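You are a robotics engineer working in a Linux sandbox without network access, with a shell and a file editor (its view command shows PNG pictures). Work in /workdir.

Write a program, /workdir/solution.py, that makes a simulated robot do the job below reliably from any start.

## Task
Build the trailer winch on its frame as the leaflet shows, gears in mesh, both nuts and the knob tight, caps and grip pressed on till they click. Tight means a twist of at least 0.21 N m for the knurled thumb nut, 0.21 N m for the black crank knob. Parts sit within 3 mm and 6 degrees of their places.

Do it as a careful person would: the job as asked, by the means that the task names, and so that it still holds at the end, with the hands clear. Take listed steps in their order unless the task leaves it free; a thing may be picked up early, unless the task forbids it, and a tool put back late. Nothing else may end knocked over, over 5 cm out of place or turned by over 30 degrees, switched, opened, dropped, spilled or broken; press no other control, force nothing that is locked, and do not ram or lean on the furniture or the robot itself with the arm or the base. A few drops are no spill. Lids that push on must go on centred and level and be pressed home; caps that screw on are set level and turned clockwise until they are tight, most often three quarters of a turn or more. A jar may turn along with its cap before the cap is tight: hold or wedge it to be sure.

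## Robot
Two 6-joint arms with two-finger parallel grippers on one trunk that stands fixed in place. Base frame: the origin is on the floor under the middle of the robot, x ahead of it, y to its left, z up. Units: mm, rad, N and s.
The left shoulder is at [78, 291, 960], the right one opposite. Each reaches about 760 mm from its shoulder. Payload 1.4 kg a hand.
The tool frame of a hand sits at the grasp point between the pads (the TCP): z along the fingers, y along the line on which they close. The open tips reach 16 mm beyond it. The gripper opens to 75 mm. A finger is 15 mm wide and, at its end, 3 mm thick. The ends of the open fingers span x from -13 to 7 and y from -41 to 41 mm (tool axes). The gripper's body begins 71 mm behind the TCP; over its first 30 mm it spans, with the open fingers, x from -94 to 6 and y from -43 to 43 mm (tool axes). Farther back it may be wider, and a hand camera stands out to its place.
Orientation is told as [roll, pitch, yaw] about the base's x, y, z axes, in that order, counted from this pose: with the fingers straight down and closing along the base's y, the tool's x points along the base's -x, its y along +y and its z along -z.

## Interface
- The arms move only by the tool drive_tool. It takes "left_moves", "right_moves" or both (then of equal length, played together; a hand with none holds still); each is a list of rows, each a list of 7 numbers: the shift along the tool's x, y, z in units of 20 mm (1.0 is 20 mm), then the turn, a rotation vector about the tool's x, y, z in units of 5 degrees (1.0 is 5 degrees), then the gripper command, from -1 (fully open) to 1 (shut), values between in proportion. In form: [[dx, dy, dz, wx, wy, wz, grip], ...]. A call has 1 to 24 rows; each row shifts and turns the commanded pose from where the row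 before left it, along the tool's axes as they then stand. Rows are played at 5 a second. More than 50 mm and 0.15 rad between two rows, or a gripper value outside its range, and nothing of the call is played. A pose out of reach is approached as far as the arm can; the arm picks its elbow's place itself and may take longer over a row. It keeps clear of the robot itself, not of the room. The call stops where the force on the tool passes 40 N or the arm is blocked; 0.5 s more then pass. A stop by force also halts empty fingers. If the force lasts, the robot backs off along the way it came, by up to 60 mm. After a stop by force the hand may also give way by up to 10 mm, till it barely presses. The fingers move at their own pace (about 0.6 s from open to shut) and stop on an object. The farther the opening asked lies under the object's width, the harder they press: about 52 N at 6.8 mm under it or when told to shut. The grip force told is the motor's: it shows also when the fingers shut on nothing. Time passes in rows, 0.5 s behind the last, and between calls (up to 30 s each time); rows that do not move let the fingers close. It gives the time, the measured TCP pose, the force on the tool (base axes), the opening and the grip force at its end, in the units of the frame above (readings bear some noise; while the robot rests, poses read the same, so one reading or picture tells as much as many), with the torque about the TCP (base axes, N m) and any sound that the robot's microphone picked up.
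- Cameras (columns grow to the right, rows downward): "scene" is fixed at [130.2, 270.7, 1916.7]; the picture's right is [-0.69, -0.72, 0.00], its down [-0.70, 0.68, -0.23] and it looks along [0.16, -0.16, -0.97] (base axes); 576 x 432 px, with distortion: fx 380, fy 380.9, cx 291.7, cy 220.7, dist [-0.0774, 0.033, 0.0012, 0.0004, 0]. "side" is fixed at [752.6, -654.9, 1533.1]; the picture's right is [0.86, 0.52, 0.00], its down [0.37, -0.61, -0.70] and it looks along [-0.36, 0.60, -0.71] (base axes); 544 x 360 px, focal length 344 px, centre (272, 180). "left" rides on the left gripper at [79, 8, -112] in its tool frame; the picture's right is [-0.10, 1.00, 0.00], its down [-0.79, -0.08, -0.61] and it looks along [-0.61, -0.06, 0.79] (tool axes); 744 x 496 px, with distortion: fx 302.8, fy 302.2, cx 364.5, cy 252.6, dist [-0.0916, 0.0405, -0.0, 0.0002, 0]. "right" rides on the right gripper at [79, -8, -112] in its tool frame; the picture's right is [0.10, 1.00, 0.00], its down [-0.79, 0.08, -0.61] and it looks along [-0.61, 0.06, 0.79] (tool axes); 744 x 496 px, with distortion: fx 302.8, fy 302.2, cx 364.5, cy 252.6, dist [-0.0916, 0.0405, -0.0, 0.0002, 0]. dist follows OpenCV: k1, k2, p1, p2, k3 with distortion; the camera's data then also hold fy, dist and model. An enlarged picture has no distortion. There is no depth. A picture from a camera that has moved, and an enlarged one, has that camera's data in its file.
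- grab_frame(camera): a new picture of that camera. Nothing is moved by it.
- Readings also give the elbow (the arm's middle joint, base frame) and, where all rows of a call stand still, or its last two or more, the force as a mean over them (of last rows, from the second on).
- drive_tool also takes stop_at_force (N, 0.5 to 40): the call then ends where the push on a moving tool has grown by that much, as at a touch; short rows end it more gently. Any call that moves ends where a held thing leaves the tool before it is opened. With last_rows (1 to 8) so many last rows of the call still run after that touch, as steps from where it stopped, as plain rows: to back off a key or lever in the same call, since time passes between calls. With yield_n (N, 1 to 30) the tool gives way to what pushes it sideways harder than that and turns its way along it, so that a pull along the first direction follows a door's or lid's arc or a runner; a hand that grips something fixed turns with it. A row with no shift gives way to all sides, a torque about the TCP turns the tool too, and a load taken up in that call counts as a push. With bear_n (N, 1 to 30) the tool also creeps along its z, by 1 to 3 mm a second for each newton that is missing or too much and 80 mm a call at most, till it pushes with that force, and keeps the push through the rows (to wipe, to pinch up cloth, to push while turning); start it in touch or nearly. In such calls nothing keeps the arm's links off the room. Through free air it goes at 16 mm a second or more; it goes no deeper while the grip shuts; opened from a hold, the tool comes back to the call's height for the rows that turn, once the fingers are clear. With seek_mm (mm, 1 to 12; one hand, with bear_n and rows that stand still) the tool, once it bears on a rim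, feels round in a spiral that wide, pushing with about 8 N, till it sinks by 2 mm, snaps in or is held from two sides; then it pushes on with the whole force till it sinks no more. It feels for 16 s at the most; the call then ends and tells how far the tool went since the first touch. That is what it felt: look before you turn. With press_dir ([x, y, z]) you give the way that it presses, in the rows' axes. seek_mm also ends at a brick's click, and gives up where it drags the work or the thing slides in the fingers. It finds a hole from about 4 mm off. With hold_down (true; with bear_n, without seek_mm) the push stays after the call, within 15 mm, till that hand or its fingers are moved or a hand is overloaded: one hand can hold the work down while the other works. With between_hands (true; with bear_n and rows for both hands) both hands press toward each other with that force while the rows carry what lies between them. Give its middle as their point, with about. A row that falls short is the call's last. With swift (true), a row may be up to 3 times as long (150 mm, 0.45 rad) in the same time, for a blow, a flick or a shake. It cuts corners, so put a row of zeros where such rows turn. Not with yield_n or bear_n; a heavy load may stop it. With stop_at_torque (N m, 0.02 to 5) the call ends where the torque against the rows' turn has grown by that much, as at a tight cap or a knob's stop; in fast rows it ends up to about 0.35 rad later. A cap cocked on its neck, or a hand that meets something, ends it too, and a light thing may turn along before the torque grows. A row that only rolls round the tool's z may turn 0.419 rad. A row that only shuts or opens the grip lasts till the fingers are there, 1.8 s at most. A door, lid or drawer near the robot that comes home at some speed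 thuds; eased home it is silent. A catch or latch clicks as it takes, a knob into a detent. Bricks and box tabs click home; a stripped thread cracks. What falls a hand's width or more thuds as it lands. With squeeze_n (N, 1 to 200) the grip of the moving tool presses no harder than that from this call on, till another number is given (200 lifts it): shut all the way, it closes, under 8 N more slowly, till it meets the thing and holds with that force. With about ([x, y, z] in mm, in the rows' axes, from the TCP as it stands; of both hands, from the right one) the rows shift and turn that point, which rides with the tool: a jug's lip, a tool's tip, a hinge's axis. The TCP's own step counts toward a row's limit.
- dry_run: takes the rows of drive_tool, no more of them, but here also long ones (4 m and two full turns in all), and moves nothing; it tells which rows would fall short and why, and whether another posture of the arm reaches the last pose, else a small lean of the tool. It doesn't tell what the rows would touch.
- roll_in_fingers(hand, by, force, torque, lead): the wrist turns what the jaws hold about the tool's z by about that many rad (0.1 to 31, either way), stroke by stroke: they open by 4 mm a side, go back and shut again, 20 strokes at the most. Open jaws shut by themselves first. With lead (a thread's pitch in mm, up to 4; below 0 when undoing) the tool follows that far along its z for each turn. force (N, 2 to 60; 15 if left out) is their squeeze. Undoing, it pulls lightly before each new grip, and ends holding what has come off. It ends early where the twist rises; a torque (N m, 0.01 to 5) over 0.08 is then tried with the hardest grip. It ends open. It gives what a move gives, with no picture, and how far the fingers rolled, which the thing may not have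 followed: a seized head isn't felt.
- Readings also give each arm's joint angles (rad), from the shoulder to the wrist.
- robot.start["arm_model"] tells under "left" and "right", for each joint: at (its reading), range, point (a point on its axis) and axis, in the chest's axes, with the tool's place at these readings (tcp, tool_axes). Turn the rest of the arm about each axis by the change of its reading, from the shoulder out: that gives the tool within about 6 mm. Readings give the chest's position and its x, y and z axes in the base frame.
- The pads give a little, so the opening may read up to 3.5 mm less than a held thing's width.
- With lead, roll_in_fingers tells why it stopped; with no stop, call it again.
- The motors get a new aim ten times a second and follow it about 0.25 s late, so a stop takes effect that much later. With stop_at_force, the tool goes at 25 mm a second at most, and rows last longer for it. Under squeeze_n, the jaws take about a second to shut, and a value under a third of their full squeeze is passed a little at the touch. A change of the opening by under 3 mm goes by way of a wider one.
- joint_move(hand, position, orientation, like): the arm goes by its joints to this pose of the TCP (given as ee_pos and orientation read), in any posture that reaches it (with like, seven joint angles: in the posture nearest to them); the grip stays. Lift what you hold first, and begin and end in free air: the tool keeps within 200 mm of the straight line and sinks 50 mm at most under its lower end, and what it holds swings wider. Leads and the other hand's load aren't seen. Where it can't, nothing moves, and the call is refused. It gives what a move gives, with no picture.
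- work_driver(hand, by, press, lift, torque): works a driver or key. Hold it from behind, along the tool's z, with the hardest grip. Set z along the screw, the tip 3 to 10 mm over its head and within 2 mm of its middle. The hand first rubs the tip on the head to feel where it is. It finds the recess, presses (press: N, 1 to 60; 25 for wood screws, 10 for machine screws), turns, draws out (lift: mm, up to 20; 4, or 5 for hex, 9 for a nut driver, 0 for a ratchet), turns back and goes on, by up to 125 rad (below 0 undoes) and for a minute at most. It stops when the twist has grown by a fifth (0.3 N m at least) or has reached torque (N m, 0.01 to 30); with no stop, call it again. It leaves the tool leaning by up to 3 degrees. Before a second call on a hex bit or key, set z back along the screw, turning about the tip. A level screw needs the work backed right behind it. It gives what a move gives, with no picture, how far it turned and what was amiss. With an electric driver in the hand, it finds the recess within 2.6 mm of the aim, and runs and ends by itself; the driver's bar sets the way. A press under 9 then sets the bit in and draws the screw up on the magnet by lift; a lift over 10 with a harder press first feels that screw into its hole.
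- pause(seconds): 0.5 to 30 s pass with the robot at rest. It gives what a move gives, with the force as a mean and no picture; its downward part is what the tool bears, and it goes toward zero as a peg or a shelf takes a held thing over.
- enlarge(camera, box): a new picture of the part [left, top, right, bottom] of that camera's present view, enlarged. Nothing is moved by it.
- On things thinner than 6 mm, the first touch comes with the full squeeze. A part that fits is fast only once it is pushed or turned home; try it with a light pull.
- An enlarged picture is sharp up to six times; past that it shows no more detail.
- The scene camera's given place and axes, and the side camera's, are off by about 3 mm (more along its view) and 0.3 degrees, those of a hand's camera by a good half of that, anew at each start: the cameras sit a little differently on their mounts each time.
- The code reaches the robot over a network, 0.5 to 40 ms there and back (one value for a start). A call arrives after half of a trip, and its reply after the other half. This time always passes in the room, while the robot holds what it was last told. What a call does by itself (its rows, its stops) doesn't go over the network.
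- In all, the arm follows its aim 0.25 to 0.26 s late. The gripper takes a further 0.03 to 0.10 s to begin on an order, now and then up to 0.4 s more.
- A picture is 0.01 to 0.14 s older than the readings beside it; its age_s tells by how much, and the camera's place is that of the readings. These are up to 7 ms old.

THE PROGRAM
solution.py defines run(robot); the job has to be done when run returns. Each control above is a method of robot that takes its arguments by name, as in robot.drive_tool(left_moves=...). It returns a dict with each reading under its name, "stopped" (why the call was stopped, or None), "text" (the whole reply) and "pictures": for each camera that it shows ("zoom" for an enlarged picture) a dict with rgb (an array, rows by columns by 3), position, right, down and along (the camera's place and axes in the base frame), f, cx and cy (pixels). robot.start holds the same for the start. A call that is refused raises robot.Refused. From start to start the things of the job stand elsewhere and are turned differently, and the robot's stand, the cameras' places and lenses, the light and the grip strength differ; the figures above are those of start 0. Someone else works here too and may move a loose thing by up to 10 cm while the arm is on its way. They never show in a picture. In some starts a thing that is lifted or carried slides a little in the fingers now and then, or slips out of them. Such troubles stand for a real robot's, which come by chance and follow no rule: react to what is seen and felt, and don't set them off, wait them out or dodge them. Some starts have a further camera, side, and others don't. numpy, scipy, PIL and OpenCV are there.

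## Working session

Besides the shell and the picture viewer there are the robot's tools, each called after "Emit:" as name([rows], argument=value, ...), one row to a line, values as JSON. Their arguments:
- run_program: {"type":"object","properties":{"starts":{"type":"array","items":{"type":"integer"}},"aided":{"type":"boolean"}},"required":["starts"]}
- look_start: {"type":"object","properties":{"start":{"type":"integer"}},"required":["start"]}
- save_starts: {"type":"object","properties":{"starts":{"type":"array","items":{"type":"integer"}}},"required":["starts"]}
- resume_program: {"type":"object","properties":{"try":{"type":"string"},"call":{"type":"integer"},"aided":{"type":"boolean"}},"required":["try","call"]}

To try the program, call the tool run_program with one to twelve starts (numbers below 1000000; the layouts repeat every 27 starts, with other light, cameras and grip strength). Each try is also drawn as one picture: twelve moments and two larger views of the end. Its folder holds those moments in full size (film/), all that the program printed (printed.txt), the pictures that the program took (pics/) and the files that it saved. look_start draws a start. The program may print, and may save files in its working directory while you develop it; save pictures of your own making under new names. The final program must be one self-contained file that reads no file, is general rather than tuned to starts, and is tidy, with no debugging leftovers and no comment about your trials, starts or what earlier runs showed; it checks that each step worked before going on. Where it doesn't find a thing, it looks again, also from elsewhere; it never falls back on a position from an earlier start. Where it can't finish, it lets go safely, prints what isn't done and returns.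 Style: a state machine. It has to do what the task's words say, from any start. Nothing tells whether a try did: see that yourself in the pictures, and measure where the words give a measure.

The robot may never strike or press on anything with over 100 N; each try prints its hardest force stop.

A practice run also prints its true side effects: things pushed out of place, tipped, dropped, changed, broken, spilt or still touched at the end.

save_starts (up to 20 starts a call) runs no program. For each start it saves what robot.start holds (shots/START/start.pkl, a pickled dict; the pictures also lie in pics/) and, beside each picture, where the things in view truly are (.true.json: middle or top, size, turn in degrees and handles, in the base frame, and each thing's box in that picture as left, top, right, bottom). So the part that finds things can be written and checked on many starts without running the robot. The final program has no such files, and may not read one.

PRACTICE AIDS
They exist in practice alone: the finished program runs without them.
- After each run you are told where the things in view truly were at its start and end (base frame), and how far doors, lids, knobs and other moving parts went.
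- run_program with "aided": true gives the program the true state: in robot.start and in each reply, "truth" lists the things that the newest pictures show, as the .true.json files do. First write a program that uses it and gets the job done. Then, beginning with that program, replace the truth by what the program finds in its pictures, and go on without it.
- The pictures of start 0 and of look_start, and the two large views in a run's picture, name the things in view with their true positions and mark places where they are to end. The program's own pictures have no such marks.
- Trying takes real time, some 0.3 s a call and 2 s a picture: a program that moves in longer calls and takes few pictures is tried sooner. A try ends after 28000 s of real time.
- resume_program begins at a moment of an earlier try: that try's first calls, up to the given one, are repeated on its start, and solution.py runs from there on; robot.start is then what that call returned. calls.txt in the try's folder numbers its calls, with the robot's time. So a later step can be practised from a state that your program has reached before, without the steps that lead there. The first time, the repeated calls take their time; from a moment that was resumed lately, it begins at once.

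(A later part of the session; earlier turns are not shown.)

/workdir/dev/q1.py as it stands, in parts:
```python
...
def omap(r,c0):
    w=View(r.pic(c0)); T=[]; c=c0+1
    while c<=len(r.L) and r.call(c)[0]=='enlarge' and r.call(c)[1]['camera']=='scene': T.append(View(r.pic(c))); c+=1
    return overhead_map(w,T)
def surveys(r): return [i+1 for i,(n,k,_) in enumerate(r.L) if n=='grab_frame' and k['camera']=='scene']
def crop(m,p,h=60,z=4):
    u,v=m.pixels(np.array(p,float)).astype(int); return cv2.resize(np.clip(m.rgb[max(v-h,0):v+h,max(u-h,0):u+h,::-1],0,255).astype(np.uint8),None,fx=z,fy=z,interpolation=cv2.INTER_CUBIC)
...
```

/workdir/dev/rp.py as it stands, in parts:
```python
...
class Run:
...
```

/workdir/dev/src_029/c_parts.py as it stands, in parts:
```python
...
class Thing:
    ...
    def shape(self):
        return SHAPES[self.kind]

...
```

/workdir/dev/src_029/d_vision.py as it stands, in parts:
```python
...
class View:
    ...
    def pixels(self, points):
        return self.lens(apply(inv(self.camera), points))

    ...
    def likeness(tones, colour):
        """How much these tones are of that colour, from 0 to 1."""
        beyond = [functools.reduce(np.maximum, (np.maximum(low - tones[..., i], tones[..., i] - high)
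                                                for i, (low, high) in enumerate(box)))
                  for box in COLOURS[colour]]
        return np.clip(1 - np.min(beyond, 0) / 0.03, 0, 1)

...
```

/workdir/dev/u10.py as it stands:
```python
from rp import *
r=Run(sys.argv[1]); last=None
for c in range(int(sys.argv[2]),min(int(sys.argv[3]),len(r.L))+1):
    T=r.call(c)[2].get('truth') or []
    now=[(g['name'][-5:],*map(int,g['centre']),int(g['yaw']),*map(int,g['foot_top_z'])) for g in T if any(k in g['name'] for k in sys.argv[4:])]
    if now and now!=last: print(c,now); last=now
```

```bash
cd /workdir; cat src/j_plans.py src/k_steps.py
```

```text
from i_routes import *


# ------------------------------------------------------------------- plans

@dataclass(frozen=True)
class Hold:
    """A way to take a part: where the fingertips go, its width there, and the hand's headings."""
    tips: tuple
    width: float
    headings: range = range(0, 360, 15)
    makeshift: bool = False    # it only serves to bring the part nearer


HOLDS = {
    "washer": [Hold((0, 0, -4.5), 32)],
    "drum": [Hold((0, 0, 24), 54)],
    "cheek": [Hold((0, 0, 3.8), 25.7)],
    "shaft": [Hold((0, 0, 80), 14, range(0, 360, 12))],
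    "ring": [Hold((0, 0, 2), 35, range(15, 360, 30))],
    "pawl": [Hold((0, 0, 2), 18, range(0, 360, 180)), Hold((-13, 0, 2), 44, range(90, 360, 180))],
    "yellow cap": [Hold((0, 0, 2.5), 16)],
    "tube": [Hold((0, 0, 48), 19)],
    "plate": [Hold((0, 0, -5), 48, range(0, 360, 180))],
    "bush": [Hold((0, 0, 4.5), 28)],
    "nut": [Hold((0, 0, 4), 30)],
    "blue cap": [Hold((0, 0, 3), 23)],
    "crank": [Hold((58, 0, 2), 23, range(0, 360, 180)), Hold((*CRANK_PIN, 20), 10, makeshift=True)],
    "knob": [Hold((0, 0, 4), 33)],
    "grip": [Hold((0, 0, 42), 27)],
}
TILTS = (-20, -10, 0, 10, 20, 30, 35, 40, 45, 49, 52, 57, 62)
WEIGHTS = dict(drum=4.7, cheek=1.0, shaft=1.7, tube=0.8, plate=2.5, crank=2.6, ring=0.5, nut=0.5)    # N
RODS = ("tube", "grip", "shaft")    # long enough to be fitted with the grasp that lifts them off their side
UNDERSIDES = {"drum": 43.0, "cheek": 10.2}    # the room under the rim of a disc that is upended
PINCH_OPENING = 36.0
DETOUR = 2.5    # the cost of setting a part down on its way
DRAG_SPOTS = {"crank": [(x, 0, 5) for x in (0, 45, 85)]}
ELBOW_ROOM = 18.0    # how much wider than a part the fingers open to take it


@dataclass(eq=False)
class Grasp:
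    arm: Arm
    hold: Hold
    tool: np.ndarray    # the tool's pose on the part

    @property
    def tilt(self):
        return np.pi - lean_of(self.tool)

    @property
    def opening(self):
        return min(self.hold.width + ELBOW_ROOM, FULL_OPENING)


@dataclass
class Move:
    """Take a part with this grasp and bring it to that pose."""
    grasp: Grasp
    target: np.ndarray
    cost: float
    final: bool


def hook_of(axes):
    """The spot on the back of the lower finger that bears on a part's far edge to drag it."""
    return np.array([-1.5, -4.1 * np.sign(axes[2, 1]), 9])


def tool_at(tips, heading, tilt):
    """The tool's pose with its lowest corner at that height and its pads on that upright."""
    axes = tool_axes(heading, tilt)
    offset = axes @ (np.clip(1 + 5 * tilt, -4, 6), 0, 16)
    offset[2] = min(axes[2] @ (x, 0, 16) for x in (-5, 7))
    return pose(tips - offset, axes)


def grasps_of(scene, thing):
    """All ways to take the thing with the fingers closing level."""
    holds = HOLDS[thing.kind]
    if thing.fallen:
        tools = [(holds[-1], tool) for tool in tools_on_fallen(thing, holds[-1])]
    else:
        tools = [(hold, tool_at(hold.tips, heading * DEG, tilt * DEG))
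                 for hold in holds for heading in hold.headings for tilt in TILTS]
    return [Grasp(arm, hold, tool) for arm in scene.arms for hold, tool in tools]


def tools_on_fallen(thing, hold):
    """The tool's poses on a fallen thing to which the open fingers can come down."""
    waist = apply(thing.pose, hold.tips + UP * (thing.kind not in RODS) * 0.7 * (thing.shape.height - hold.tips[2]))
    tips = np.r_[waist[:2], max(waist[2] - 8, thing.floor + 2)]
    headings = bearing(thing.pose[:, 2]) + np.arange(0, 360, 15 if thing.upended else 180) * DEG
    for heading, tilt in itertools.product(headings, (-40, -35, -30, *TILTS)):
        tool = tool_at(tips, heading, tilt * DEG)
        fingers = apply(tool, gripper_skin(hold.width + ELBOW_ROOM)[:-len(PALM_SKIN)])
        if fingers[:, 2].min() > thing.floor + 1.5 and all(clearance(fingers + UP * h, [thing]) > 2 for h in (0, 30)):
            yield inv(thing.pose) @ tool


def strain(arm, *tools):
    """A cost that grows as the joints come near their limits at any of these poses."""
    cost = 0.0
    for tool in tools:
        q = arm.solve(tool)
        if q is None:
            return np.inf
        bend = min(q[2], arm.elbow(tool)) - JOINT_LOW[2]
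        near = max(0.0, 1 - leeway(q) / 0.15) ** 2 + max(0.0, 1 - bend / 0.5) ** 2
        cost = max(cost, 3 * near + 0.15 * (q[4] ** 2 + 0.3 * q[5] ** 2))
    return cost


def room_for(tool, width, things):
    """How clear the gripper is of the bench and the things, but for what is under its very tips."""
    points = apply(tool, gripper_skin(width))
    tips = points[:len(FINGER_SKIN), 2].min()
    points[:-len(PALM_SKIN), 2] = np.maximum(points[:-len(PALM_SKIN), 2], tips + 4)
    return min(clearance(points, things, 15.0), points[-len(PALM_SKIN):, 2].min() - BENCH_Z + 5)


def crowding(room):
    return 8 / room - 8 / 15 if room > 1.5 else np.inf


def neighbours(scene, point, *left_out):
    return [t for t in scene.obstacles(*left_out) if t.shape.distance(apply(inv(t.pose), [point]))[0] < 220]


def drop_height(tool, width, things, depth):
    """How far above its seat a part must be let go to keep the gripper clear; and the room there."""
    heights = np.linspace(depth, 0, int(depth / 9) + 3)
    lowest, least = np.inf, 15.0
    for height in heights:
        room = min(room_for(raised(tool, height), width + spare, things) for spare in (0, 7))
        if room < 3:
            break
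        lowest, least = height, min(least, room)
    return lowest, least


def cost_table(poses, grasps, cost):
    """The cost of each grasp at each pose; tool poses that come up again are reckoned once."""
    known, table = {}, np.zeros((len(poses), len(grasps)))
    tools = np.array(poses)[:, None] @ np.array([grasp.tool for grasp in grasps])
    keys = tools.round(2) + 0.0
    for i, j in np.ndindex(table.shape):
        key = grasps[j].arm, keys[i, j].tobytes()
        if key not in known:
            known[key] = cost(grasps[j], tools[i, j])
        table[i, j] = known[key]
    return table


def free_spots(scene, thing, rest, toward):
    """Poses on the open bench at which to set the thing down, resting so, on its way to that point."""
    others = scene.obstacles(thing)
    grid = np.mgrid[260:640:20, -460:560:20, BENCH_Z + 5:BENCH_Z + 6].reshape(3, -1).T
    rim = scene.corners.astype(np.float32)
    room = np.min([t.shape.distance(apply(inv(t.pose), grid)) for t in others]
                  + [[cv2.pointPolygonTest(rim, point[:2], True) for point in grid]], 0)
    feet = [min((arm.foot[:2, 3] for arm in scene.arms), key=lambda foot: norm(foot - end[:2]))
            for end in (thing.at, toward)]
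    both = [arm.foot[:2, 3] for arm in scene.arms]
    poses = []
    merits = [np.minimum(room, 65) - 0.15 * np.maximum(cdist(grid[:, :2], pair).max(1), 400)
              for pair in (feet, both)]
    for merit in merits * 4:
        spot = grid[np.argmax(np.where(room > 30, merit, -np.inf))]
        room[norm(grid - spot) < 65] = 0
        for yaw in np.arange(0, 360, 15) * DEG:
            place = upright(*spot[:2], BENCH_Z, yaw) @ rest
            points = apply(place, part_skin(thing.kind))
            if clearance(points, others, 16) > 15 and all(
                    cv2.pointPolygonTest(rim, point[:2], True) > 15 for point in points[::5]):
                poses.append(place)
    return poses


def hidden_share(points, eye, screens):
    hidden = [t.shape.hides(apply(inv(t.pose), points), apply(inv(t.pose), eye), 0) for t in screens]
    return np.mean(np.any(hidden, 0))


def likeness_to(shunned, tool):
    return sum(np.exp(-(distance_between(other, tool, 60) / 25) ** 2) for other in shunned)


def cheapest(options):
    """What follows the cost in the option that costs least."""
    cost, *best = min(options, key=lambda option: option[0], default=[np.inf])
    if cost == np.inf:
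        raise Stopped("out of reach")
    return best


def drawbacks(scene, thing, grasp, shunned):
    """A cost for a grasp from which the thing is hard to see, or that is like one that has failed."""
    tool, rims = thing.pose @ grasp.tool, thing.shape.rims[:, 0]
    screens = [t for t in scene.things if t is not thing and t.shape.height > 25 and norm(t.at - thing.at) < 150]
    hidden = hidden_share(apply(thing.pose, rims[::len(rims) // 25]),
                          (raised(tool, 20) @ grasp.arm.mount)[:3, 3], screens)
    return 4 * hidden ** 2 + likeness_to(shunned, tool)


def taking_cost(scene, thing):
    """A function that gives the cost of taking the thing with a grasp, the tool at a given pose."""
    around = functools.cache(lambda x, y: neighbours(scene, (x, y, BENCH_Z + 30), thing))

    def cost(grasp, tool):
        effort = strain(grasp.arm, tool)
        if effort == np.inf:
            return effort
        things = around(*tool[:2, 3] // 40 * 40 + 20)
        room = min(room_for(raised(tool, h), grasp.opening, things) for h in (0, 30))
        return effort + crowding(room) + 0.7 * grasp.hold.makeshift

    return cost


def taking_costs(scene, thing, grasps, shunned):
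    """The cost of taking the thing, where it is, with each grasp."""
    costs = cost_table([thing.pose], grasps, taking_cost(scene, thing))[0]
    for index in np.flatnonzero(costs < np.inf):
        costs[index] += drawbacks(scene, thing, grasps[index], shunned)
    return costs


def with_stopover(scene, thing, move, grasps, take, onward):
    """That move, or a cheaper one to a free spot where the thing can be taken anew."""
    if move.cost <= take.min() + onward.min() + DETOUR + 0.5:
        return move
    rest = resting(thing.kind, thing.pose[:3, :3] if thing.fallen else np.eye(3))
    spots = free_spots(scene, thing, rest, move.target[:3, 3])
    there = cost_table(spots, grasps, taking_cost(scene, thing))
    tilts = np.square([grasp.tilt for grasp in grasps])
    total = take + 0.5 * tilts + there + (there + onward).min(1)[:, None] + DETOUR
    spot, best = np.unravel_index(np.argmin(total), total.shape)
    return Move(grasps[best], spots[spot], total.min(), False) if total.min() < move.cost else move


def plan_move(scene, thing, step, seats, seat_costs, shunned):
    """The best way to bring the thing to one of its seats, or on its way there."""
    grasps, around_seat = grasps_of(scene, thing), neighbours(scene, seats[0][:3, 3], thing)
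    tilts = np.square([grasp.tilt for grasp in grasps])

    def seated(grasp, tool):
        cost = np.inf if grasp.hold.makeshift else strain(grasp.arm, raised(tool, max(step.gates) + 8), tool)
        if cost == np.inf:
            return cost
        drop, room = drop_height(tool, grasp.hold.width, around_seat, step.depth)
        return cost + drop * step.drop_cost + 0.5 * crowding(room) if drop < step.depth else np.inf

    take = taking_costs(scene, thing, grasps, shunned)
    put = cost_table(seats, grasps, seated) + (2.5 if step.fix else 1) * tilts + np.reshape(seat_costs, (-1, 1))
    seat, best = np.unravel_index(np.argmin(take + put), put.shape)
    move = Move(grasps[best], seats[seat], (take + put).min(), True)
    note("plan", thing.kind, "take %.1f put %.1f direct %.1f" % (take.min(), put.min(), move.cost))
    if thing.fallen or not thing.carrier and thing.kind not in FOOT_HEIGHTS:
        move = with_stopover(scene, thing, move, grasps, take, put.min(0))
    note("  ->", move.grasp.arm.hand, "tilt %.0f cost %.1f" % (move.grasp.tilt / DEG, move.cost), move.final,
         "heading %.0f %.0f" % tuple(bearing(-(p @ move.grasp.tool)[:, 0]) / DEG for p in (thing.pose, move.target)),
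         thing.at, move.target[:3, 3])
    return move


def tippings(thing, grasp):
    """How that grasp can set a fallen thing down nearer to upright: each way's cost, and the thing's pose."""
    hinge = (thing.pose @ grasp.tool)[:3, 1]
    for way, lean in itertools.product((1, -1), np.array((90,) if thing.upended else (8, 20, 32, 44)) * DEG):
        rest = resting(thing.kind, rot(hinge * way * (lean_of(thing.pose) - lean)) @ thing.pose[:3, :3])
        drop = max(3 - apply(rest @ grasp.tool, gripper_skin(grasp.opening))[:, 2].min(), 0)
        if drop < 7 and abs(lean_of(rest) - lean) < 0.2:
            yield 0.3 * drop + 4 * lean, raised(rest, drop)


def plan_righting(scene, thing, seat, shunned):
    """A move that tips a fallen part from its head to its side, or from there to its foot."""
    grasps, standing = grasps_of(scene, thing), taking_cost(scene, thing)
    take, onward, options = taking_costs(scene, thing, grasps, shunned), np.full(len(grasps), np.inf), []
    for index, grasp in enumerate(grasps):
        for cost, rest in tippings(thing, grasp):
            onward[index] = min(onward[index], cost)
            options.append((take[index] + cost, grasp, rest))
    move = Move(grasps[0], seat, np.inf, False)
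    for cost, grasp, rest in sorted(options, key=lambda option: option[0])[:10]:
        for spot in free_spots(scene, thing, rest, seat[:3, 3]) if cost < move.cost - 0.3 else ():
            total = cost + standing(grasp, spot @ grasp.tool)
            if total < move.cost:
                move = Move(grasp, spot, total, False)
    move = with_stopover(scene, thing, move, grasps, take, onward)
    note("  righting", move.grasp.arm.hand, sum(o[0] < np.inf for o in options), "cost %.1f" % move.cost, [
         "tilt %.0f q %s" % (180 - lean_of(p @ move.grasp.tool) / DEG, move.grasp.arm.solve(p @ move.grasp.tool)) for p in (thing.pose, move.target)],
         "lean %.0f" % (lean_of(move.target) / DEG), thing.at, move.target[:3, 3])
    return move


def pinches(thing, roll):
    """Poses at which the open fingers lie over and under the rim of an upended disc."""
    for heading, slope in itertools.product(np.arange(0, 360, 10) * DEG, np.array((10, 20, 28, 35)) * DEG):
        rim = np.array((-thing.shape.size / 2, 0, UNDERSIDES[thing.kind]))
        overlap = min(17, (rim[2] - 4.6) / np.sin(slope))
        place = rim + ry(slope) @ (overlap - 16, 0, PINCH_OPENING / 2 - rim[2] / 10)
        yield upright(*thing.at[:2], thing.floor, heading) @ pose(place, tool_axes(0, np.pi / 2 - slope) @ rz(roll))


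def layings(thing, spots, roll):
    """Poses at which the far rim of a pinched disc is about to touch the bench."""
    for spot, slope in itertools.product(spots, np.array((18, 28)) * DEG):
        place = np.array((-0.45, 0, np.sin(slope) + 0.06)) * thing.shape.size
        yield spot @ pose(place, tool_axes(0, np.pi / 2 - slope) @ rz(roll))


def drawn_back(tool):
    return tool @ pose(-35 * UP)


def plan_flip(scene, thing, seat, shunned):
    """An arm, a pose at which it pinches an upended disc, and one at which it lays it down turned over."""
    spots, things, options = free_spots(scene, thing, np.eye(4), seat[:3, 3]), scene.obstacles(thing), []

    def cost(arm, tool):
        effort = strain(arm, tool, drawn_back(tool), raised(tool, 120))
        if effort < np.inf:
            effort += crowding(min(room_for(place, PINCH_OPENING, things) for place in (tool, drawn_back(tool))))
        return effort + 3 * (lean_of(tool) - np.pi / 2) ** 2 + likeness_to(shunned, tool)

    for arm, roll in itertools.product(scene.arms, (np.pi / 2, -np.pi / 2)):
        pinch, lay = (min(tools, key=functools.partial(cost, arm))
                      for tools in (pinches(thing, roll), layings(thing, spots, -roll)))
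        options.append((cost(arm, pinch) + cost(arm, lay), arm, pinch, lay))
    note("  flip", [(round(o[0], 1), o[1].hand, [round(lean_of(t) / DEG - 90) for t in o[2:]], o[3][:3, 3].round()) for o in options])
    return cheapest(options)


def free_shifts(scene, thing, way):
    """Shifts along the bench, about that way, for which the thing has room; each with a cost."""
    things, body = neighbours(scene, thing.at, thing), apply(thing.pose, part_skin(thing.kind))
    grasps, standing = grasps_of(scene, thing)[::3], taking_cost(scene, thing)
    tilts = np.array([grasp.tilt for grasp in grasps]) ** 2
    needed, shifts = min(4, clearance(body, things) - 1), []
    for turn in np.arange(-60, 61, 20) * DEG:
        steps = np.outer(np.arange(5, 101, 5), rz(way + turn)[:, 0])
        free = list(itertools.takewhile(lambda shift: clearance(body + shift, things, 5.0) > needed, steps))
        for shift in free[:3:-4]:
            there = (cost_table([shifted(thing.pose, shift)], grasps, standing) + 2 * tilts).min()
            shifts.append((min(there, 9 - norm(shift) / 30) + norm(shift) / 200 + 0.5 * turn ** 2, shift))
    return sorted(shifts, key=lambda option: option[0])


def hooks_on(thing, heading):
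    """Poses at which shut fingers reach over a low thing with that heading and lie on its far edge."""
    for middle in apply(thing.pose, DRAG_SPOTS.get(thing.kind, [UP * thing.shape.height / 2])):
        ray = middle + UP * (middle[2] - thing.floor) + np.outer(np.arange(0, 22, 0.5), rz(heading)[:, 0])
        beyond = thing.shape.distance(apply(inv(thing.pose), ray - 1.5 * UP)) > 0
        for edge in ray[beyond & (middle[2] < thing.floor + 18)][:1]:
            for tilt, roll in itertools.product((35, 42, 48, 53, 58, 62), (-90, 90)):
                axes = tool_axes(heading, tilt * DEG) @ rz(roll * DEG)
                yield pose(edge - axes @ hook_of(axes), axes)


def plan_drag(scene, thing):
    """An arm, a pose at which its shut fingers hook the thing, and a shift that draws it nearer."""
    things, best, least = neighbours(scene, thing.at, thing), None, np.inf
    for arm in scene.arms:
        out = bearing(thing.at - arm.foot[:3, 3])
        if all(arm.solve(tool) is None for tool in hooks_on(thing, out)):
            continue
        for (price, shift), slant in itertools.product(free_shifts(scene, thing, out + np.pi), (0, -0.3, 0.3)):
            for tool in hooks_on(thing, bearing(-shift) + slant):
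                cost = price + 2 * abs(slant) + (np.pi - lean_of(tool)) ** 2
                if cost < least:
                    cost += strain(arm, tool, shifted(tool, shift))
                if cost < least:
                    cost += crowding(min(room_for(shifted(tool, shift * k / 4), 0, things) for k in range(5)))
                if cost < least:
                    best, least = (arm, tool, shift), cost
    note("  drag", least, best and (best[0].hand, best[0].solve(best[1]), 180 - lean_of(best[1]) / DEG, best[2]))
    return best


def vantage(scene, arm, points, screens, keep_off, other_eye=None):
    """A way to where the arm sees these points well, across the other eye's line."""
    centre = points.mean(0)
    things = scene.obstacles()
    screens = [t for t in screens if norm(t.at - centre) < 260]
    cloud = gripper_skin(FULL_OPENING)[::4]

    def promise(q):
        sight = centre - (arm.frames(q)[-1] @ arm.mount)[:3, 3]
        across = 1 if other_eye is None else norm(np.cross(unit(sight), unit(centre - other_eye)))
        return across / (norm(sight) + 150)

    def share(q):
        frames = arm.frames(q)
        camera, gripper = frames[-1] @ arm.mount, apply(frames[-1], cloud)
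        if (gap_between(swept(arm, [q]), keep_off) < ARMS_APART + 10 or gripper[:, 2].min() < BENCH_Z + 35
                or clearance(gripper, things) < 25
                or not arm.lens.inside(arm.lens.lens(apply(inv(camera), centre)), 40)):
            return 0.0
        return (1 - hidden_share(points, camera[:3, 3], screens + arm.gripper(frames[-1], FULL_OPENING)[:2])) ** 2

    options, straight = [], bearing(centre - arm.foot[:3, 3])
    for turn, dip, distance, off_axis in itertools.product(
            np.arange(-75, 76, 15) * DEG, np.array([15, 27, 42]) * DEG,
            (190, 240, 300, 370, 450, 550), np.array([15, 45]) * DEG):
        axes = tool_axes(straight + turn, np.pi / 2 - dip - off_axis)
        eye = centre - distance * (rz(straight + turn) @ ry(dip))[:, 0]
        options.append(arm.solve(pose(eye - axes @ arm.mount[:3, 3], axes), EASY_ELBOW + 0.1))
    best, merit = None, 1.25 * promise(arm.q) * share(arm.q)
    for q in sorted((q for q in options if q is not None and leeway(q) > 0.12), key=promise, reverse=True):
        if promise(q) <= merit:
            break
        value = promise(q) * share(q)
        if value > 1.03 * merit:
            path = plan_route(scene, arm, q)
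            if gap_between(swept(arm, path), partner_balls(arm)) > ARMS_APART and arm.allows(path):
                best, merit = path, value
    note("  vantage", arm.hand, "moves" if best is not None else "stays", "%.2f" % (merit * 400))
    return best
from j_plans import *


# ------------------------------------------------------------- the leaflet

@dataclass(frozen=True)
class Step:
    kind: str
    guide: str          # the thing whose pin or hole it goes on
    at: tuple           # that pin's place on the guide
    seat: float         # the height of the part's foot on the guide when it is home
    mouth: float        # and where it first meets the pin
    fix: str = ""       # how it is made fast
    drop_cost: float = 0.02
    ledges: tuple = ()  # further heights at which it may catch

    @property
    def depth(self):
        return self.mouth - self.seat

    @property
    def gates(self):
        """The heights over the seat at which the part has to be in line, from the top down."""
        return sorted((height - self.seat for height in (self.mouth, *self.ledges)), reverse=True)


STEPS = (
    Step("washer", "frame", AXLE, 0, 83.5),
    Step("drum", "frame", AXLE, 1.5, 83.5, drop_cost=0.2),
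    Step("cheek", "frame", AXLE, 53.5, 83.5),
    Step("washer", "frame", AXLE, 65.5, 83.5),
    Step("shaft", "frame", BEARING, -15.4, 0, drop_cost=1),
    Step("ring", "shaft", (0, 0), 26, 130, drop_cost=0.05, ledges=(110,)),
    Step("pawl", "frame", PAWL_POST, 12, 29.6, drop_cost=0.2),
    Step("yellow cap", "frame", PAWL_POST, 22, 29.6, "press", 1),
    Step("tube", "frame", LEFT_STUD, 0, 84.7),
    Step("tube", "frame", RIGHT_STUD, 0, 84.7),
    Step("plate", "frame", (0, 0), 70, 84.7, drop_cost=0.5, ledges=(114.6,)),
    Step("bush", "shaft", (0, 0), 85.7, 130, drop_cost=0.1, ledges=(110,)),
    Step("nut", "frame", LEFT_STUD, 74, 84.7, "screw", 0.3),
    Step("nut", "frame", RIGHT_STUD, 74, 84.7, "screw", 0.3),
    Step("blue cap", "frame", AXLE, 74, 83.5, "press", 0.3),
    Step("crank", "shaft", (0, 0), 110, 130, drop_cost=0.5),
    Step("knob", "shaft", (0, 0), 120, 130, "screw", 0.3),
    Step("grip", "crank", CRANK_PIN, 10, 50, "press", 1),
)
PAWL_YAW = 2.5 * DEG


def seat_of(scene, step, yaw=0.0):
    return scene.one(step.guide).pose @ upright(*step.at, step.seat, yaw)


def meshing_yaw(scene):
    """A turn of the shaft on the frame at which its teeth fall between the drum's."""
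    drum = yaw_of(inv(scene.one("frame").pose) @ scene.one("drum").pose)
    return wrap(-4 * drum, 36 * DEG)


def seat_yaws(scene, step):
    """The turns on its guide in which the part may sit, and what speaks against each."""
    if step.kind == "shaft":
        yaws = meshing_yaw(scene) + np.arange(0, 360, 36) * DEG
        return yaws, 3 * np.abs(wrap(yaws, 60 * DEG))
    if step.kind == "crank":
        shaft = yaw_of(inv(scene.one("frame").pose) @ scene.one("shaft").pose)
        return [wrap(shaft, 60 * DEG) - shaft], 0.0
    fixed = {"pawl": [PAWL_YAW], "plate": [0.0], "ring": np.arange(0, 360, 60) * DEG}
    return fixed.get(step.kind, np.arange(0, 360, 15) * DEG), 0.0


def nearest_seat(scene, step, place):
    """The turn of the seat that suits a part which is about to come down in that pose."""
    yaws, costs = seat_yaws(scene, step)
    return yaws[np.argmin(costs + 4 * np.abs(wrap(np.subtract(yaws, yaw_of(inv(seat_of(scene, step)) @ place)))))]


def plan_step(scene, step, thing, shunned=(), in_place=False):
    if thing.fallen and thing.kind not in RODS:
        return plan_righting(scene, thing, seat_of(scene, step), shunned)
    yaws, costs = ([nearest_seat(scene, step, thing.pose)], 0.0) if in_place else seat_yaws(scene, step)
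    return plan_move(scene, thing, step, [seat_of(scene, step, yaw) for yaw in yaws], costs, shunned)
```

```bash
cd /workdir; cat src/n_main.py; cat dev/w.sh; bash dev/w.sh runs/029_start6 45 110 170 | head -70
```

```text
from m_fastening import *


# ----------------------------------------------------------- state machine

# Where a hand looks about: swing, heading, tilt, height, and how far short of the frame.
LOOKOUTS = ((0, 0, 20, 980, 90), (0.3, 0.7, 15, 930, 60), (0.6, -0.7, 25, 930, 60))
SEARCHES = ((0.3, 0, 0, 1000, 250), (0, 0, 15, 950, 0), (0.8, 0, 10, 960, 40))
PATIENCE = 9    # mishaps in one step, and moves on a part's way


class Builder:
    """Each state is a method that does its work, checks it and gives the next state."""

    def __init__(self, robot):
        self.scene = Scene(robot)
        self.todo, self.done = list(STEPS), []
        self.thing = self.move = self.dragging = self.origin = self.fitting = None
        self.mishaps, self.tried, self.calibrated = [], [], False

    def run(self, state):
        while state:
            checkpoint((self, state.__name__), state.__name__ + " " + (self.todo[0].kind if self.todo else ""))  # DEV
            try:
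                state = state()
            except Exception as mishap:
                mishap_note(mishap)  # DEV
                self.mishaps.append(mishap)
                state = self.recover if len(self.mishaps) <= PATIENCE else self.give_up

    @property
    def step(self):
        return self.todo[0]

    @property
    def arm(self):
        return self.move.grasp.arm

    def park(self, *arms):
        for arm in sorted(arms or self.scene.arms, key=lambda arm: -arm.at[2]):
            if norm(arm.q - parked(arm)) > 0.1:
                travel(self.scene, arm, parked(arm))

    def look_out(self, arm, swing, heading, tilt, height, short):
        toward = (self.scene.one("frame").at - arm.foot[:3, 3])[:2]
        way = bearing(toward) + swing * arm.side
        spot = polar(np.clip(norm(toward) - short, 300, 480), way, arm.foot[:2, 3])
        axes = tool_axes(way + heading * arm.side, tilt * DEG)
        travel(self.scene, arm, arm.reach(pose((*spot, height), axes), EASY_ELBOW + 0.3))

    def spare_parts(self):
        return [thing for thing in self.scene.all(self.step.kind) if thing not in self.done]

    def survey(self):
        self.park()
        self.scene.survey(self.step.kind)
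        note("missing", [kind for kind in MARKS if self.scene.lacking(kind)])
        return self.choose if self.calibrated else self.calibrate

    def calibrate(self):
        """Learns how each arm and its camera truly stand."""
        for arm in self.scene.arms[::-1]:
            arm.opening = 40
            for lookout in LOOKOUTS:
                self.look_out(arm, *lookout)
                if lookout is LOOKOUTS[0]:
                    self.scene.look_at_fingers(arm)
                self.scene.look_around(arm, together=True)
        self.calibrated = True
        return self.choose

    def choose(self):
        if not self.spare_parts():
            return self.search
        seat = seat_of(self.scene, self.step)[:3, 3]
        self.thing = min(self.spare_parts(), key=lambda thing: norm(thing.at - seat))
        return self.examine if self.mishaps or self.thing.doubtful else self.fetch

    def search(self):
        """Looks with the hands' cameras for a part that the one overhead does not show."""
        scene, kind = self.scene, self.step.kind
        for arm, lookout in itertools.product(scene.arms, SEARCHES):
            self.park(arm.partner)
            arm.opening = FULL_OPENING
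            self.look_out(arm, *lookout)
            scene.seek(overhead_map(scene.picture(arm), []), "block" if kind == "shaft" else kind)
            scene.add_holders()
            if self.spare_parts():
                self.thing = self.spare_parts()[0]
                return self.examine
        raise Lost(f"the {kind} is nowhere to be seen")

    def examine(self):
        """Has a close look at a part whose turn, height or lean is in doubt."""
        scene, thing = self.scene, self.thing
        arm = min(scene.arms, key=lambda arm: norm(arm.foot[:3, 3] - thing.at))
        points = apply(thing.pose, part_skin(thing.kind))
        screens = [other for other in scene.things if other is not thing]
        arm.opening = FULL_OPENING
        arm.follow(vantage(scene, arm, points[::len(points) // 25 + 1], screens, partner_balls(arm)) or [arm.q])
        if thing.kind in FALLS and not thing.carrier:
            scene.find_rest(arm, thing)
        extra = standing_doubt(thing, 4, 7, 0.06) if self.mishaps else standing_doubt(thing, 1)
        watch(scene, arm, thing, extra, any_turn=bool(thing.carrier))
        return self.fetch

    def fetch(self):
        if len(self.tried) > PATIENCE:
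            raise Stopped(f"the {self.thing.kind} cannot be brought to its place")
        if self.thing.upended and self.thing.kind in UNDERSIDES:
            return self.turn_over
        self.move, self.fitting = plan_step(self.scene, self.step, self.thing, self.tried), None
        tool, self.origin = self.thing.pose @ self.move.grasp.tool, self.thing.pose
        self.tried.append(tool)
        if self.move.cost == np.inf or self.arm.solve(tool, EASY_ELBOW + (0.15 if self.mishaps else -0.05)) is None:
            self.dragging = plan_drag(self.scene, self.thing)
            if self.dragging:
                return self.draw_near
        if self.move.cost == np.inf:
            raise Stopped(f"the {self.thing.kind} is out of reach")
        take(self.scene, self.thing, self.move.grasp)
        return self.fit if self.move.final else self.pass_on

    def turn_over(self):
        arm, pinch, lay = plan_flip(self.scene, self.thing, seat_of(self.scene, self.step), self.tried)
        self.tried.append(pinch)
        flip(self.scene, self.thing, arm, pinch, lay)
        return self.survey

    def draw_near(self):
        drag(self.scene, self.thing, *self.dragging)
        return self.fetch

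    def pass_on(self):
        set_down(self.scene, self.arm, self.move.target)
        tipped = abs(lean_of(self.move.target) - lean_of(self.origin)) > 0.5
        return self.survey if tipped else self.fetch

    def put_back(self):
        set_down(self.scene, self.arm, self.origin)
        return self.fetch

    def fit(self):
        fitting = Fitting(self.scene, self.arm, self.step, self.move.target @ self.move.grasp.tool)
        fitting.approach()
        self.fitting = fitting
        for _ in range(3):
            fitting.line_up()
            if fitting.enter() and fitting.go_home():
                fitting.release()
                return self.inspect
            self.arm.slide(fitting.tool(self.step.depth + 12))
        raise Stopped(f"the {self.thing.kind} does not go on")

    def inspect(self):
        if not self.fitting.check():
            self.scene.tracker.hand_over(self.thing, None)
            self.fitting = None
            raise Lost(f"the {self.thing.kind} is not in its place")
        if self.step.fix == "screw":
            return self.screw
        if self.step.fix == "press" and not self.fitting.clicked:
            return self.press
        return self.tick_off if self.fitting.height < 2.5 else self.reseat

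    def reseat(self):
        """Takes hold of a part that has stuck on its pin, and works it down."""
        scene, thing = self.scene, self.thing
        self.move = plan_step(scene, self.step, thing, self.tried, in_place=True)
        self.tried.append(thing.pose @ self.move.grasp.tool)
        if self.move.cost == np.inf or len(self.tried) > PATIENCE:
            raise Stopped(f"the {thing.kind} does not go home")
        close_on(scene, thing, self.move.grasp, standing_doubt(thing, 1, 2, 0.03))
        attach(scene, self.arm, thing, self.move.grasp)
        self.fitting = Fitting(scene, self.arm, self.step, self.arm.pose)
        self.fitting.ease()
        if not self.fitting.go_home():
            self.arm.slide(self.fitting.tool(self.step.depth + 12))
            return self.fit
        self.fitting.release()
        return self.inspect

    def press(self):
        if not press(self.scene, self.thing):
            raise Stopped(f"the {self.thing.kind} does not click")
        return self.inspect

    def screw(self):
        screwing = Screwing(self.scene, self.step, self.thing)
        screwing.get_ready()
        tight = screwing.run_down()
        screwing.leave()
        if not tight:
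            raise Stopped(f"the {self.thing.kind} does not get tight")
        return self.tick_off

    def tick_off(self):
        self.done.append(self.thing)
        self.todo.pop(0)
        self.fitting, self.mishaps, self.tried = None, [], []
        return self.choose if self.todo else self.finish

    def recover(self):
        """Frees the hands, and goes on from where the part now is."""
        for arm in self.scene.arms:
            back_off(self.scene, arm)
        if not self.todo:
            return self.finish
        if self.move and self.arm.held:
            self.park(self.arm.partner)
            if len(self.mishaps) % 2 == 0 and self.origin[2, 3] < BENCH_Z + 2:
                return self.put_back
            return self.fit if self.move.final else self.pass_on
        return self.inspect if self.fitting else self.survey

    def give_up(self):
        print(f"Stopped: {self.mishaps[-1]}. Not done:", ", ".join(step.kind for step in self.todo) or "parking")
        for arm in self.scene.arms:
                back_off(self.scene, arm)
                if arm.held:
                    set_down(self.scene, arm, self.origin)
                self.park(arm)

    def finish(self):
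        self.park()
        print("The winch is built.")


def run(robot):
    builder = Builder(robot)
    builder.run(builder.survey)
#!/bin/bash
# w.sh DIR from to [width] [exclude-regex]
awk -v a=$2 -v b=$3 '{n=substr($1,2)+0; if(n>=a&&n<=b) print}' /workdir/runs/$1/notes.txt | grep -vE "${5:-settle|  sink}" | sed -E 's/ +/ /g; s/\[ /[/g' | cut -c1-${4:-150}awk: fatal: cannot open file `/workdir/runs/runs/029_start6/notes.txt' for reading: No such file or directory
```

```bash
cd /workdir; bash dev/w.sh 029_start6 45 110 170 'settle|  sink|fit|route|find [a-ce-z]' | head -40; ls runs/029_start6 runs/029_start6/film; cd dev; python3 u10.py 029_start6 45 110 drum | tail -8;  python3 u10.py 029_start7 45 115 drum | tail -5; cat q1.py rp.py | head -70
```

```text
[45 78] TRUTH drum err [-7.07 -1.22 0.35] yaw -0.5 [263.0, 149.0, 765.0] [740.0, 791.0] lean 0.0
[45 78] CHECKPOINT fetch drum
[45 78] PRACTICE TIP drum 105.0 0.6476417954029915
[48 84] TRUTH drum err [-6.63 -1.59 0.36] yaw -0.5 [263.0, 149.0, 765.0] [740.0, 791.0] lean 0.0
[51 87] TRUTH drum err [-6.77 -1.17 0.35] yaw -0.4 [263.0, 149.0, 765.0] [740.0, 791.0] lean 0.0
[53 92] take err [-1.14 -1.01 0.2 ]
[54 93] width 52.3 of 54 [-1. -0.58 -0.36]
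[57 96] TRUTH drum err [-6.51 -0.8 -0.31] yaw 0.0 [261.0, 149.0, 792.0] [765.0, 818.0] lean 0.6
[57 96] CHECKPOINT pass_on drum
[62 107] TRUTH drum err [-7.37 -1.28 1.5 ] yaw 2.4 [287.0, 544.0, 811.0] [734.0, 887.0] lean 104.5
[68 116] CHECKPOINT survey drum
[86 126] find drum [0. 0. 0. 0. 0.]
[86 126] find drum [0. 0. 0. 0. 0.]
[86 126] fallen drum [(np.float64(0.2), array([289., 527., 765.]), 180), (np.float64(0.19), array([289., 528., 765.]), 180), (np.float64(0.19), array([277., 529., 776.]),
[86 126] missing ['drum']
[86 126] CHECKPOINT choose drum
[86 126] CHECKPOINT search drum
[90 145] find drum [0. 0. 0. 0. 0.]
[90 145] find drum [0. 0. 0. 0. 0.]
[90 145] fallen drum [(np.float64(0.04), array([230., 216., 776.]), 121), (np.float64(0.04), array([229., 212., 776.]), 121), (np.float64(0.04), array([230., 212., 776.])
[93 151] find drum [0. 0. 0. 0. 0.]
[93 151] find drum [0. 0. 0. 0. 0.]
[93 151] fallen drum [(np.float64(0.05), array([261., -386., 776.]), 121), (np.float64(0.04), array([239., -383., 776.]), 121), (np.float64(0.04), array([244., -385., 776
[96 158] find drum [0. 0. 0. 0. 0.]
[96 158] find drum [0. 0. 0. 0. 0.]
[96 158] fallen drum []
[101 170] find drum [0. 0. 0. 0. 0.]
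[101 170] find drum [0. 0. 0. 0. 0.]
[101 170] fallen drum [(np.float64(0.04), array([325., 2., 776.]), 121), (np.float64(0.03), array([329., 15., 776.]), 121), (np.float64(0.03), array([343., 9., 776.]), 12
[104 178] find drum [0. 0. 0. 0. 0.]
[104 178] find drum [0. 0. 0. 0. 0.]
[104 178] fallen drum [(np.float64(0.04), array([815., 521., 776.]), 121), (np.float64(0.04), array([811., 526., 776.]), 121), (np.float64(0.04), array([817., 521., 776.]
[107 185] find drum [0. 0. 0. 0. 0.]
[107 185] find drum [0. 0. 0. 0. 0.]
[107 185] fallen drum [(np.float64(0.04), array([625., -196., 776.]), 121), (np.float64(0.04), array([625., -201., 776.]), 121), (np.float64(0.03), array([609., -180., 77
[107 185] MISHAP Lost('the drum is nowhere to be seen') 
[107 185] CHECKPOINT recover drum
[109 190] CHECKPOINT survey drum
runs/029_start6:
calls.txt
ck
film
film.png
log.pkl
notes.txt
obs.pkl
ov
pics
printed.txt
solution.py

runs/029_start6/film:
00_0s.png
01_63s.png
02_103s.png
03_151s.png
04_230s.png
05_318s.png
06_410s.png
07_531s.png
08_712s.png
09_830s.png
10_921s.png
11_1002s.png
55 [(' drum', 261, 149, 792, 125, 765, 818), ('cheek', 689, 400, 746, -122, 740, 752)]
58 [(' drum', 319, 412, 851, -18, 784, 917), ('cheek', 689, 400, 746, -122, 740, 752)]
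59 [(' drum', 287, 544, 811, 47, 734, 887), ('cheek', 689, 400, 746, -122, 740, 752)]
63 [(' drum', 288, 545, 792, 47, 715, 869), ('cheek', 689, 400, 746, -122, 740, 752)]
64 [(' drum', 287, 541, 785, 48, 709, 861), ('cheek', 689, 400, 746, -122, 740, 752)]
66 [(' drum', 287, 541, 785, 48, 708, 861), ('cheek', 689, 400, 746, -122, 740, 752)]
67 [(' drum', 287, 538, 776, 55, 700, 852), ('cheek', 689, 400, 746, -122, 740, 752)]
68 [(' drum', 287, 537, 775, 59, 701, 850), ('cheek', 689, 400, 746, -122, 740, 752)]
64 [(' drum', 336, 318, 809, 144, 733, 884), ('cheek', 590, 435, 746, 180, 740, 752)]
68 [(' drum', 343, 316, 790, 144, 715, 866), ('cheek', 590, 435, 746, 180, 740, 752)]
69 [(' drum', 339, 318, 785, 144, 709, 861), ('cheek', 590, 435, 746, 180, 740, 752)]
70 [(' drum', 341, 325, 776, 129, 701, 851), ('cheek', 590, 435, 746, 180, 740, 752)]
71 [(' drum', 340, 325, 775, 128, 701, 850), ('cheek', 590, 435, 746, 180, 740, 752)]
from rp import *
def omap(r,c0):
    w=View(r.pic(c0)); T=[]; c=c0+1
    while c<=len(r.L) and r.call(c)[0]=='enlarge' and r.call(c)[1]['camera']=='scene': T.append(View(r.pic(c))); c+=1
    return overhead_map(w,T)
def surveys(r): return [i+1 for i,(n,k,_) in enumerate(r.L) if n=='grab_frame' and k['camera']=='scene']
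def crop(m,p,h=60,z=4):
    u,v=m.pixels(np.array(p,float)).astype(int); return cv2.resize(np.clip(m.rgb[max(v-h,0):v+h,max(u-h,0):u+h,::-1],0,255).astype(np.uint8),None,fx=z,fy=z,interpolation=cv2.INTER_CUBIC)
if __name__=='__main__':
    r=Run('023_start6'); m=omap(r,surveys(r)[0]); cv2.imwrite('/tmp/a.png',crop(m,(532,151,750)))
    free,_,_=find_bench(m); import e_survey; e_survey.note=print
    s=mark_strength(m,'ring'); u,v=m.pixels(np.array((532,151,750.))).astype(int); print(s[v-20:v+20,u-20:u+20].max(),(s*free).max())
    free[:]=0; free[v-20:v+20,u-20:u+20]=1; find(m,'ring',free)
    j=np.unravel_index(np.argmax(s*free),s.shape); c=m.ground(j[::-1],750); print(m.sample(m.pixels(np.c_[circle(12,c[:2]),np.full(90,750)])[::10],m.tones))
"""Replay helpers: pictures of a run by call number."""
import sys; sys.path[:0]=['/workdir/src','/workdir/dev']
import pickle,glob,json,hook,a_geometry
a_geometry.note=lambda *a:None; a_geometry.show=lambda *a:None
from n_main import *
from PIL import Image
class Run:
    def __init__(s,name,first=0):
        s.dir='/workdir/runs/'+name; s.L=pickle.load(open(s.dir+'/log.pkl','rb')); s.first=first
        J=sorted((f for f in glob.glob(s.dir+'/pics/*.json') if 'true' not in f and '/000_' not in f),key=lambda f:int(f.split('/')[-1].split('_')[0]))
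        s.files=dict(zip([i+1+first for i,(n,k,r) in enumerate(s.L) if n in('enlarge','grab_frame')],J))
    def call(s,c): return s.L[c-1-s.first]
    def pic(s,c):
        d=json.load(open(s.files[c])); d['rgb']=np.array(Image.open(s.files[c][:-4]+'png').convert('RGB')); return d
    def state(s,c): return hook.load(s.dir+'/ck/%04d.pkl'%c)[0]
    def view(s,scene,c):
        arm=scene.arms[s.call(c)[1]['camera']=='right']; v=View(s.pic(c)); arm.observe(v.camera@inv(arm.mount)); v.eye,v.mount=arm.eye,arm.mount
        for k in range(c,s.first,-1):
            if 'left_ee_pos' in s.call(k)[2]: arm.width=s.call(k)[2][arm.hand+'_grip_width']; arm.partner.read(s.call(k)[2]); break
        v.screens=[t for t in scene.screens() if t.kind!='palm' or norm(t.at-arm.at)>1]; return arm,scene.aimed(v)
```

```bash
cd /workdir/dev; cat > v3.py <<'E'
from q1 import *
import e_survey
out=[]
for name,c,p in(('029_start6',68,(287,537,775)),('029_start7',71,(340,325,775)),('029_start0',None,(343,-303,752))):
    r=Run(name); s=[k for k in surveys(r) if k>=c][0] if c else surveys(r)[-1]; m=omap(r,s)
    a=crop(m,p,130,2)
    odd=cv2.blur(m.likeness(m.tones,'bench'),(3,3))<.3
    u,v=m.pixels(np.array(p,float)).astype(int); b=cv2.resize(odd[max(v-130,0):v+130,max(u-130,0):u+130].astype(np.uint8)*255,None,fx=2,fy=2)
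    im=np.vstack([a,np.dstack([b]*3)]); out.append(cv2.copyMakeBorder(im,0,1040-im.shape[0],0,520-im.shape[1],0))
cv2.imwrite('../view/k001.png',np.hstack(out))
E
python3 v3.py
```

```text
(no output)
```

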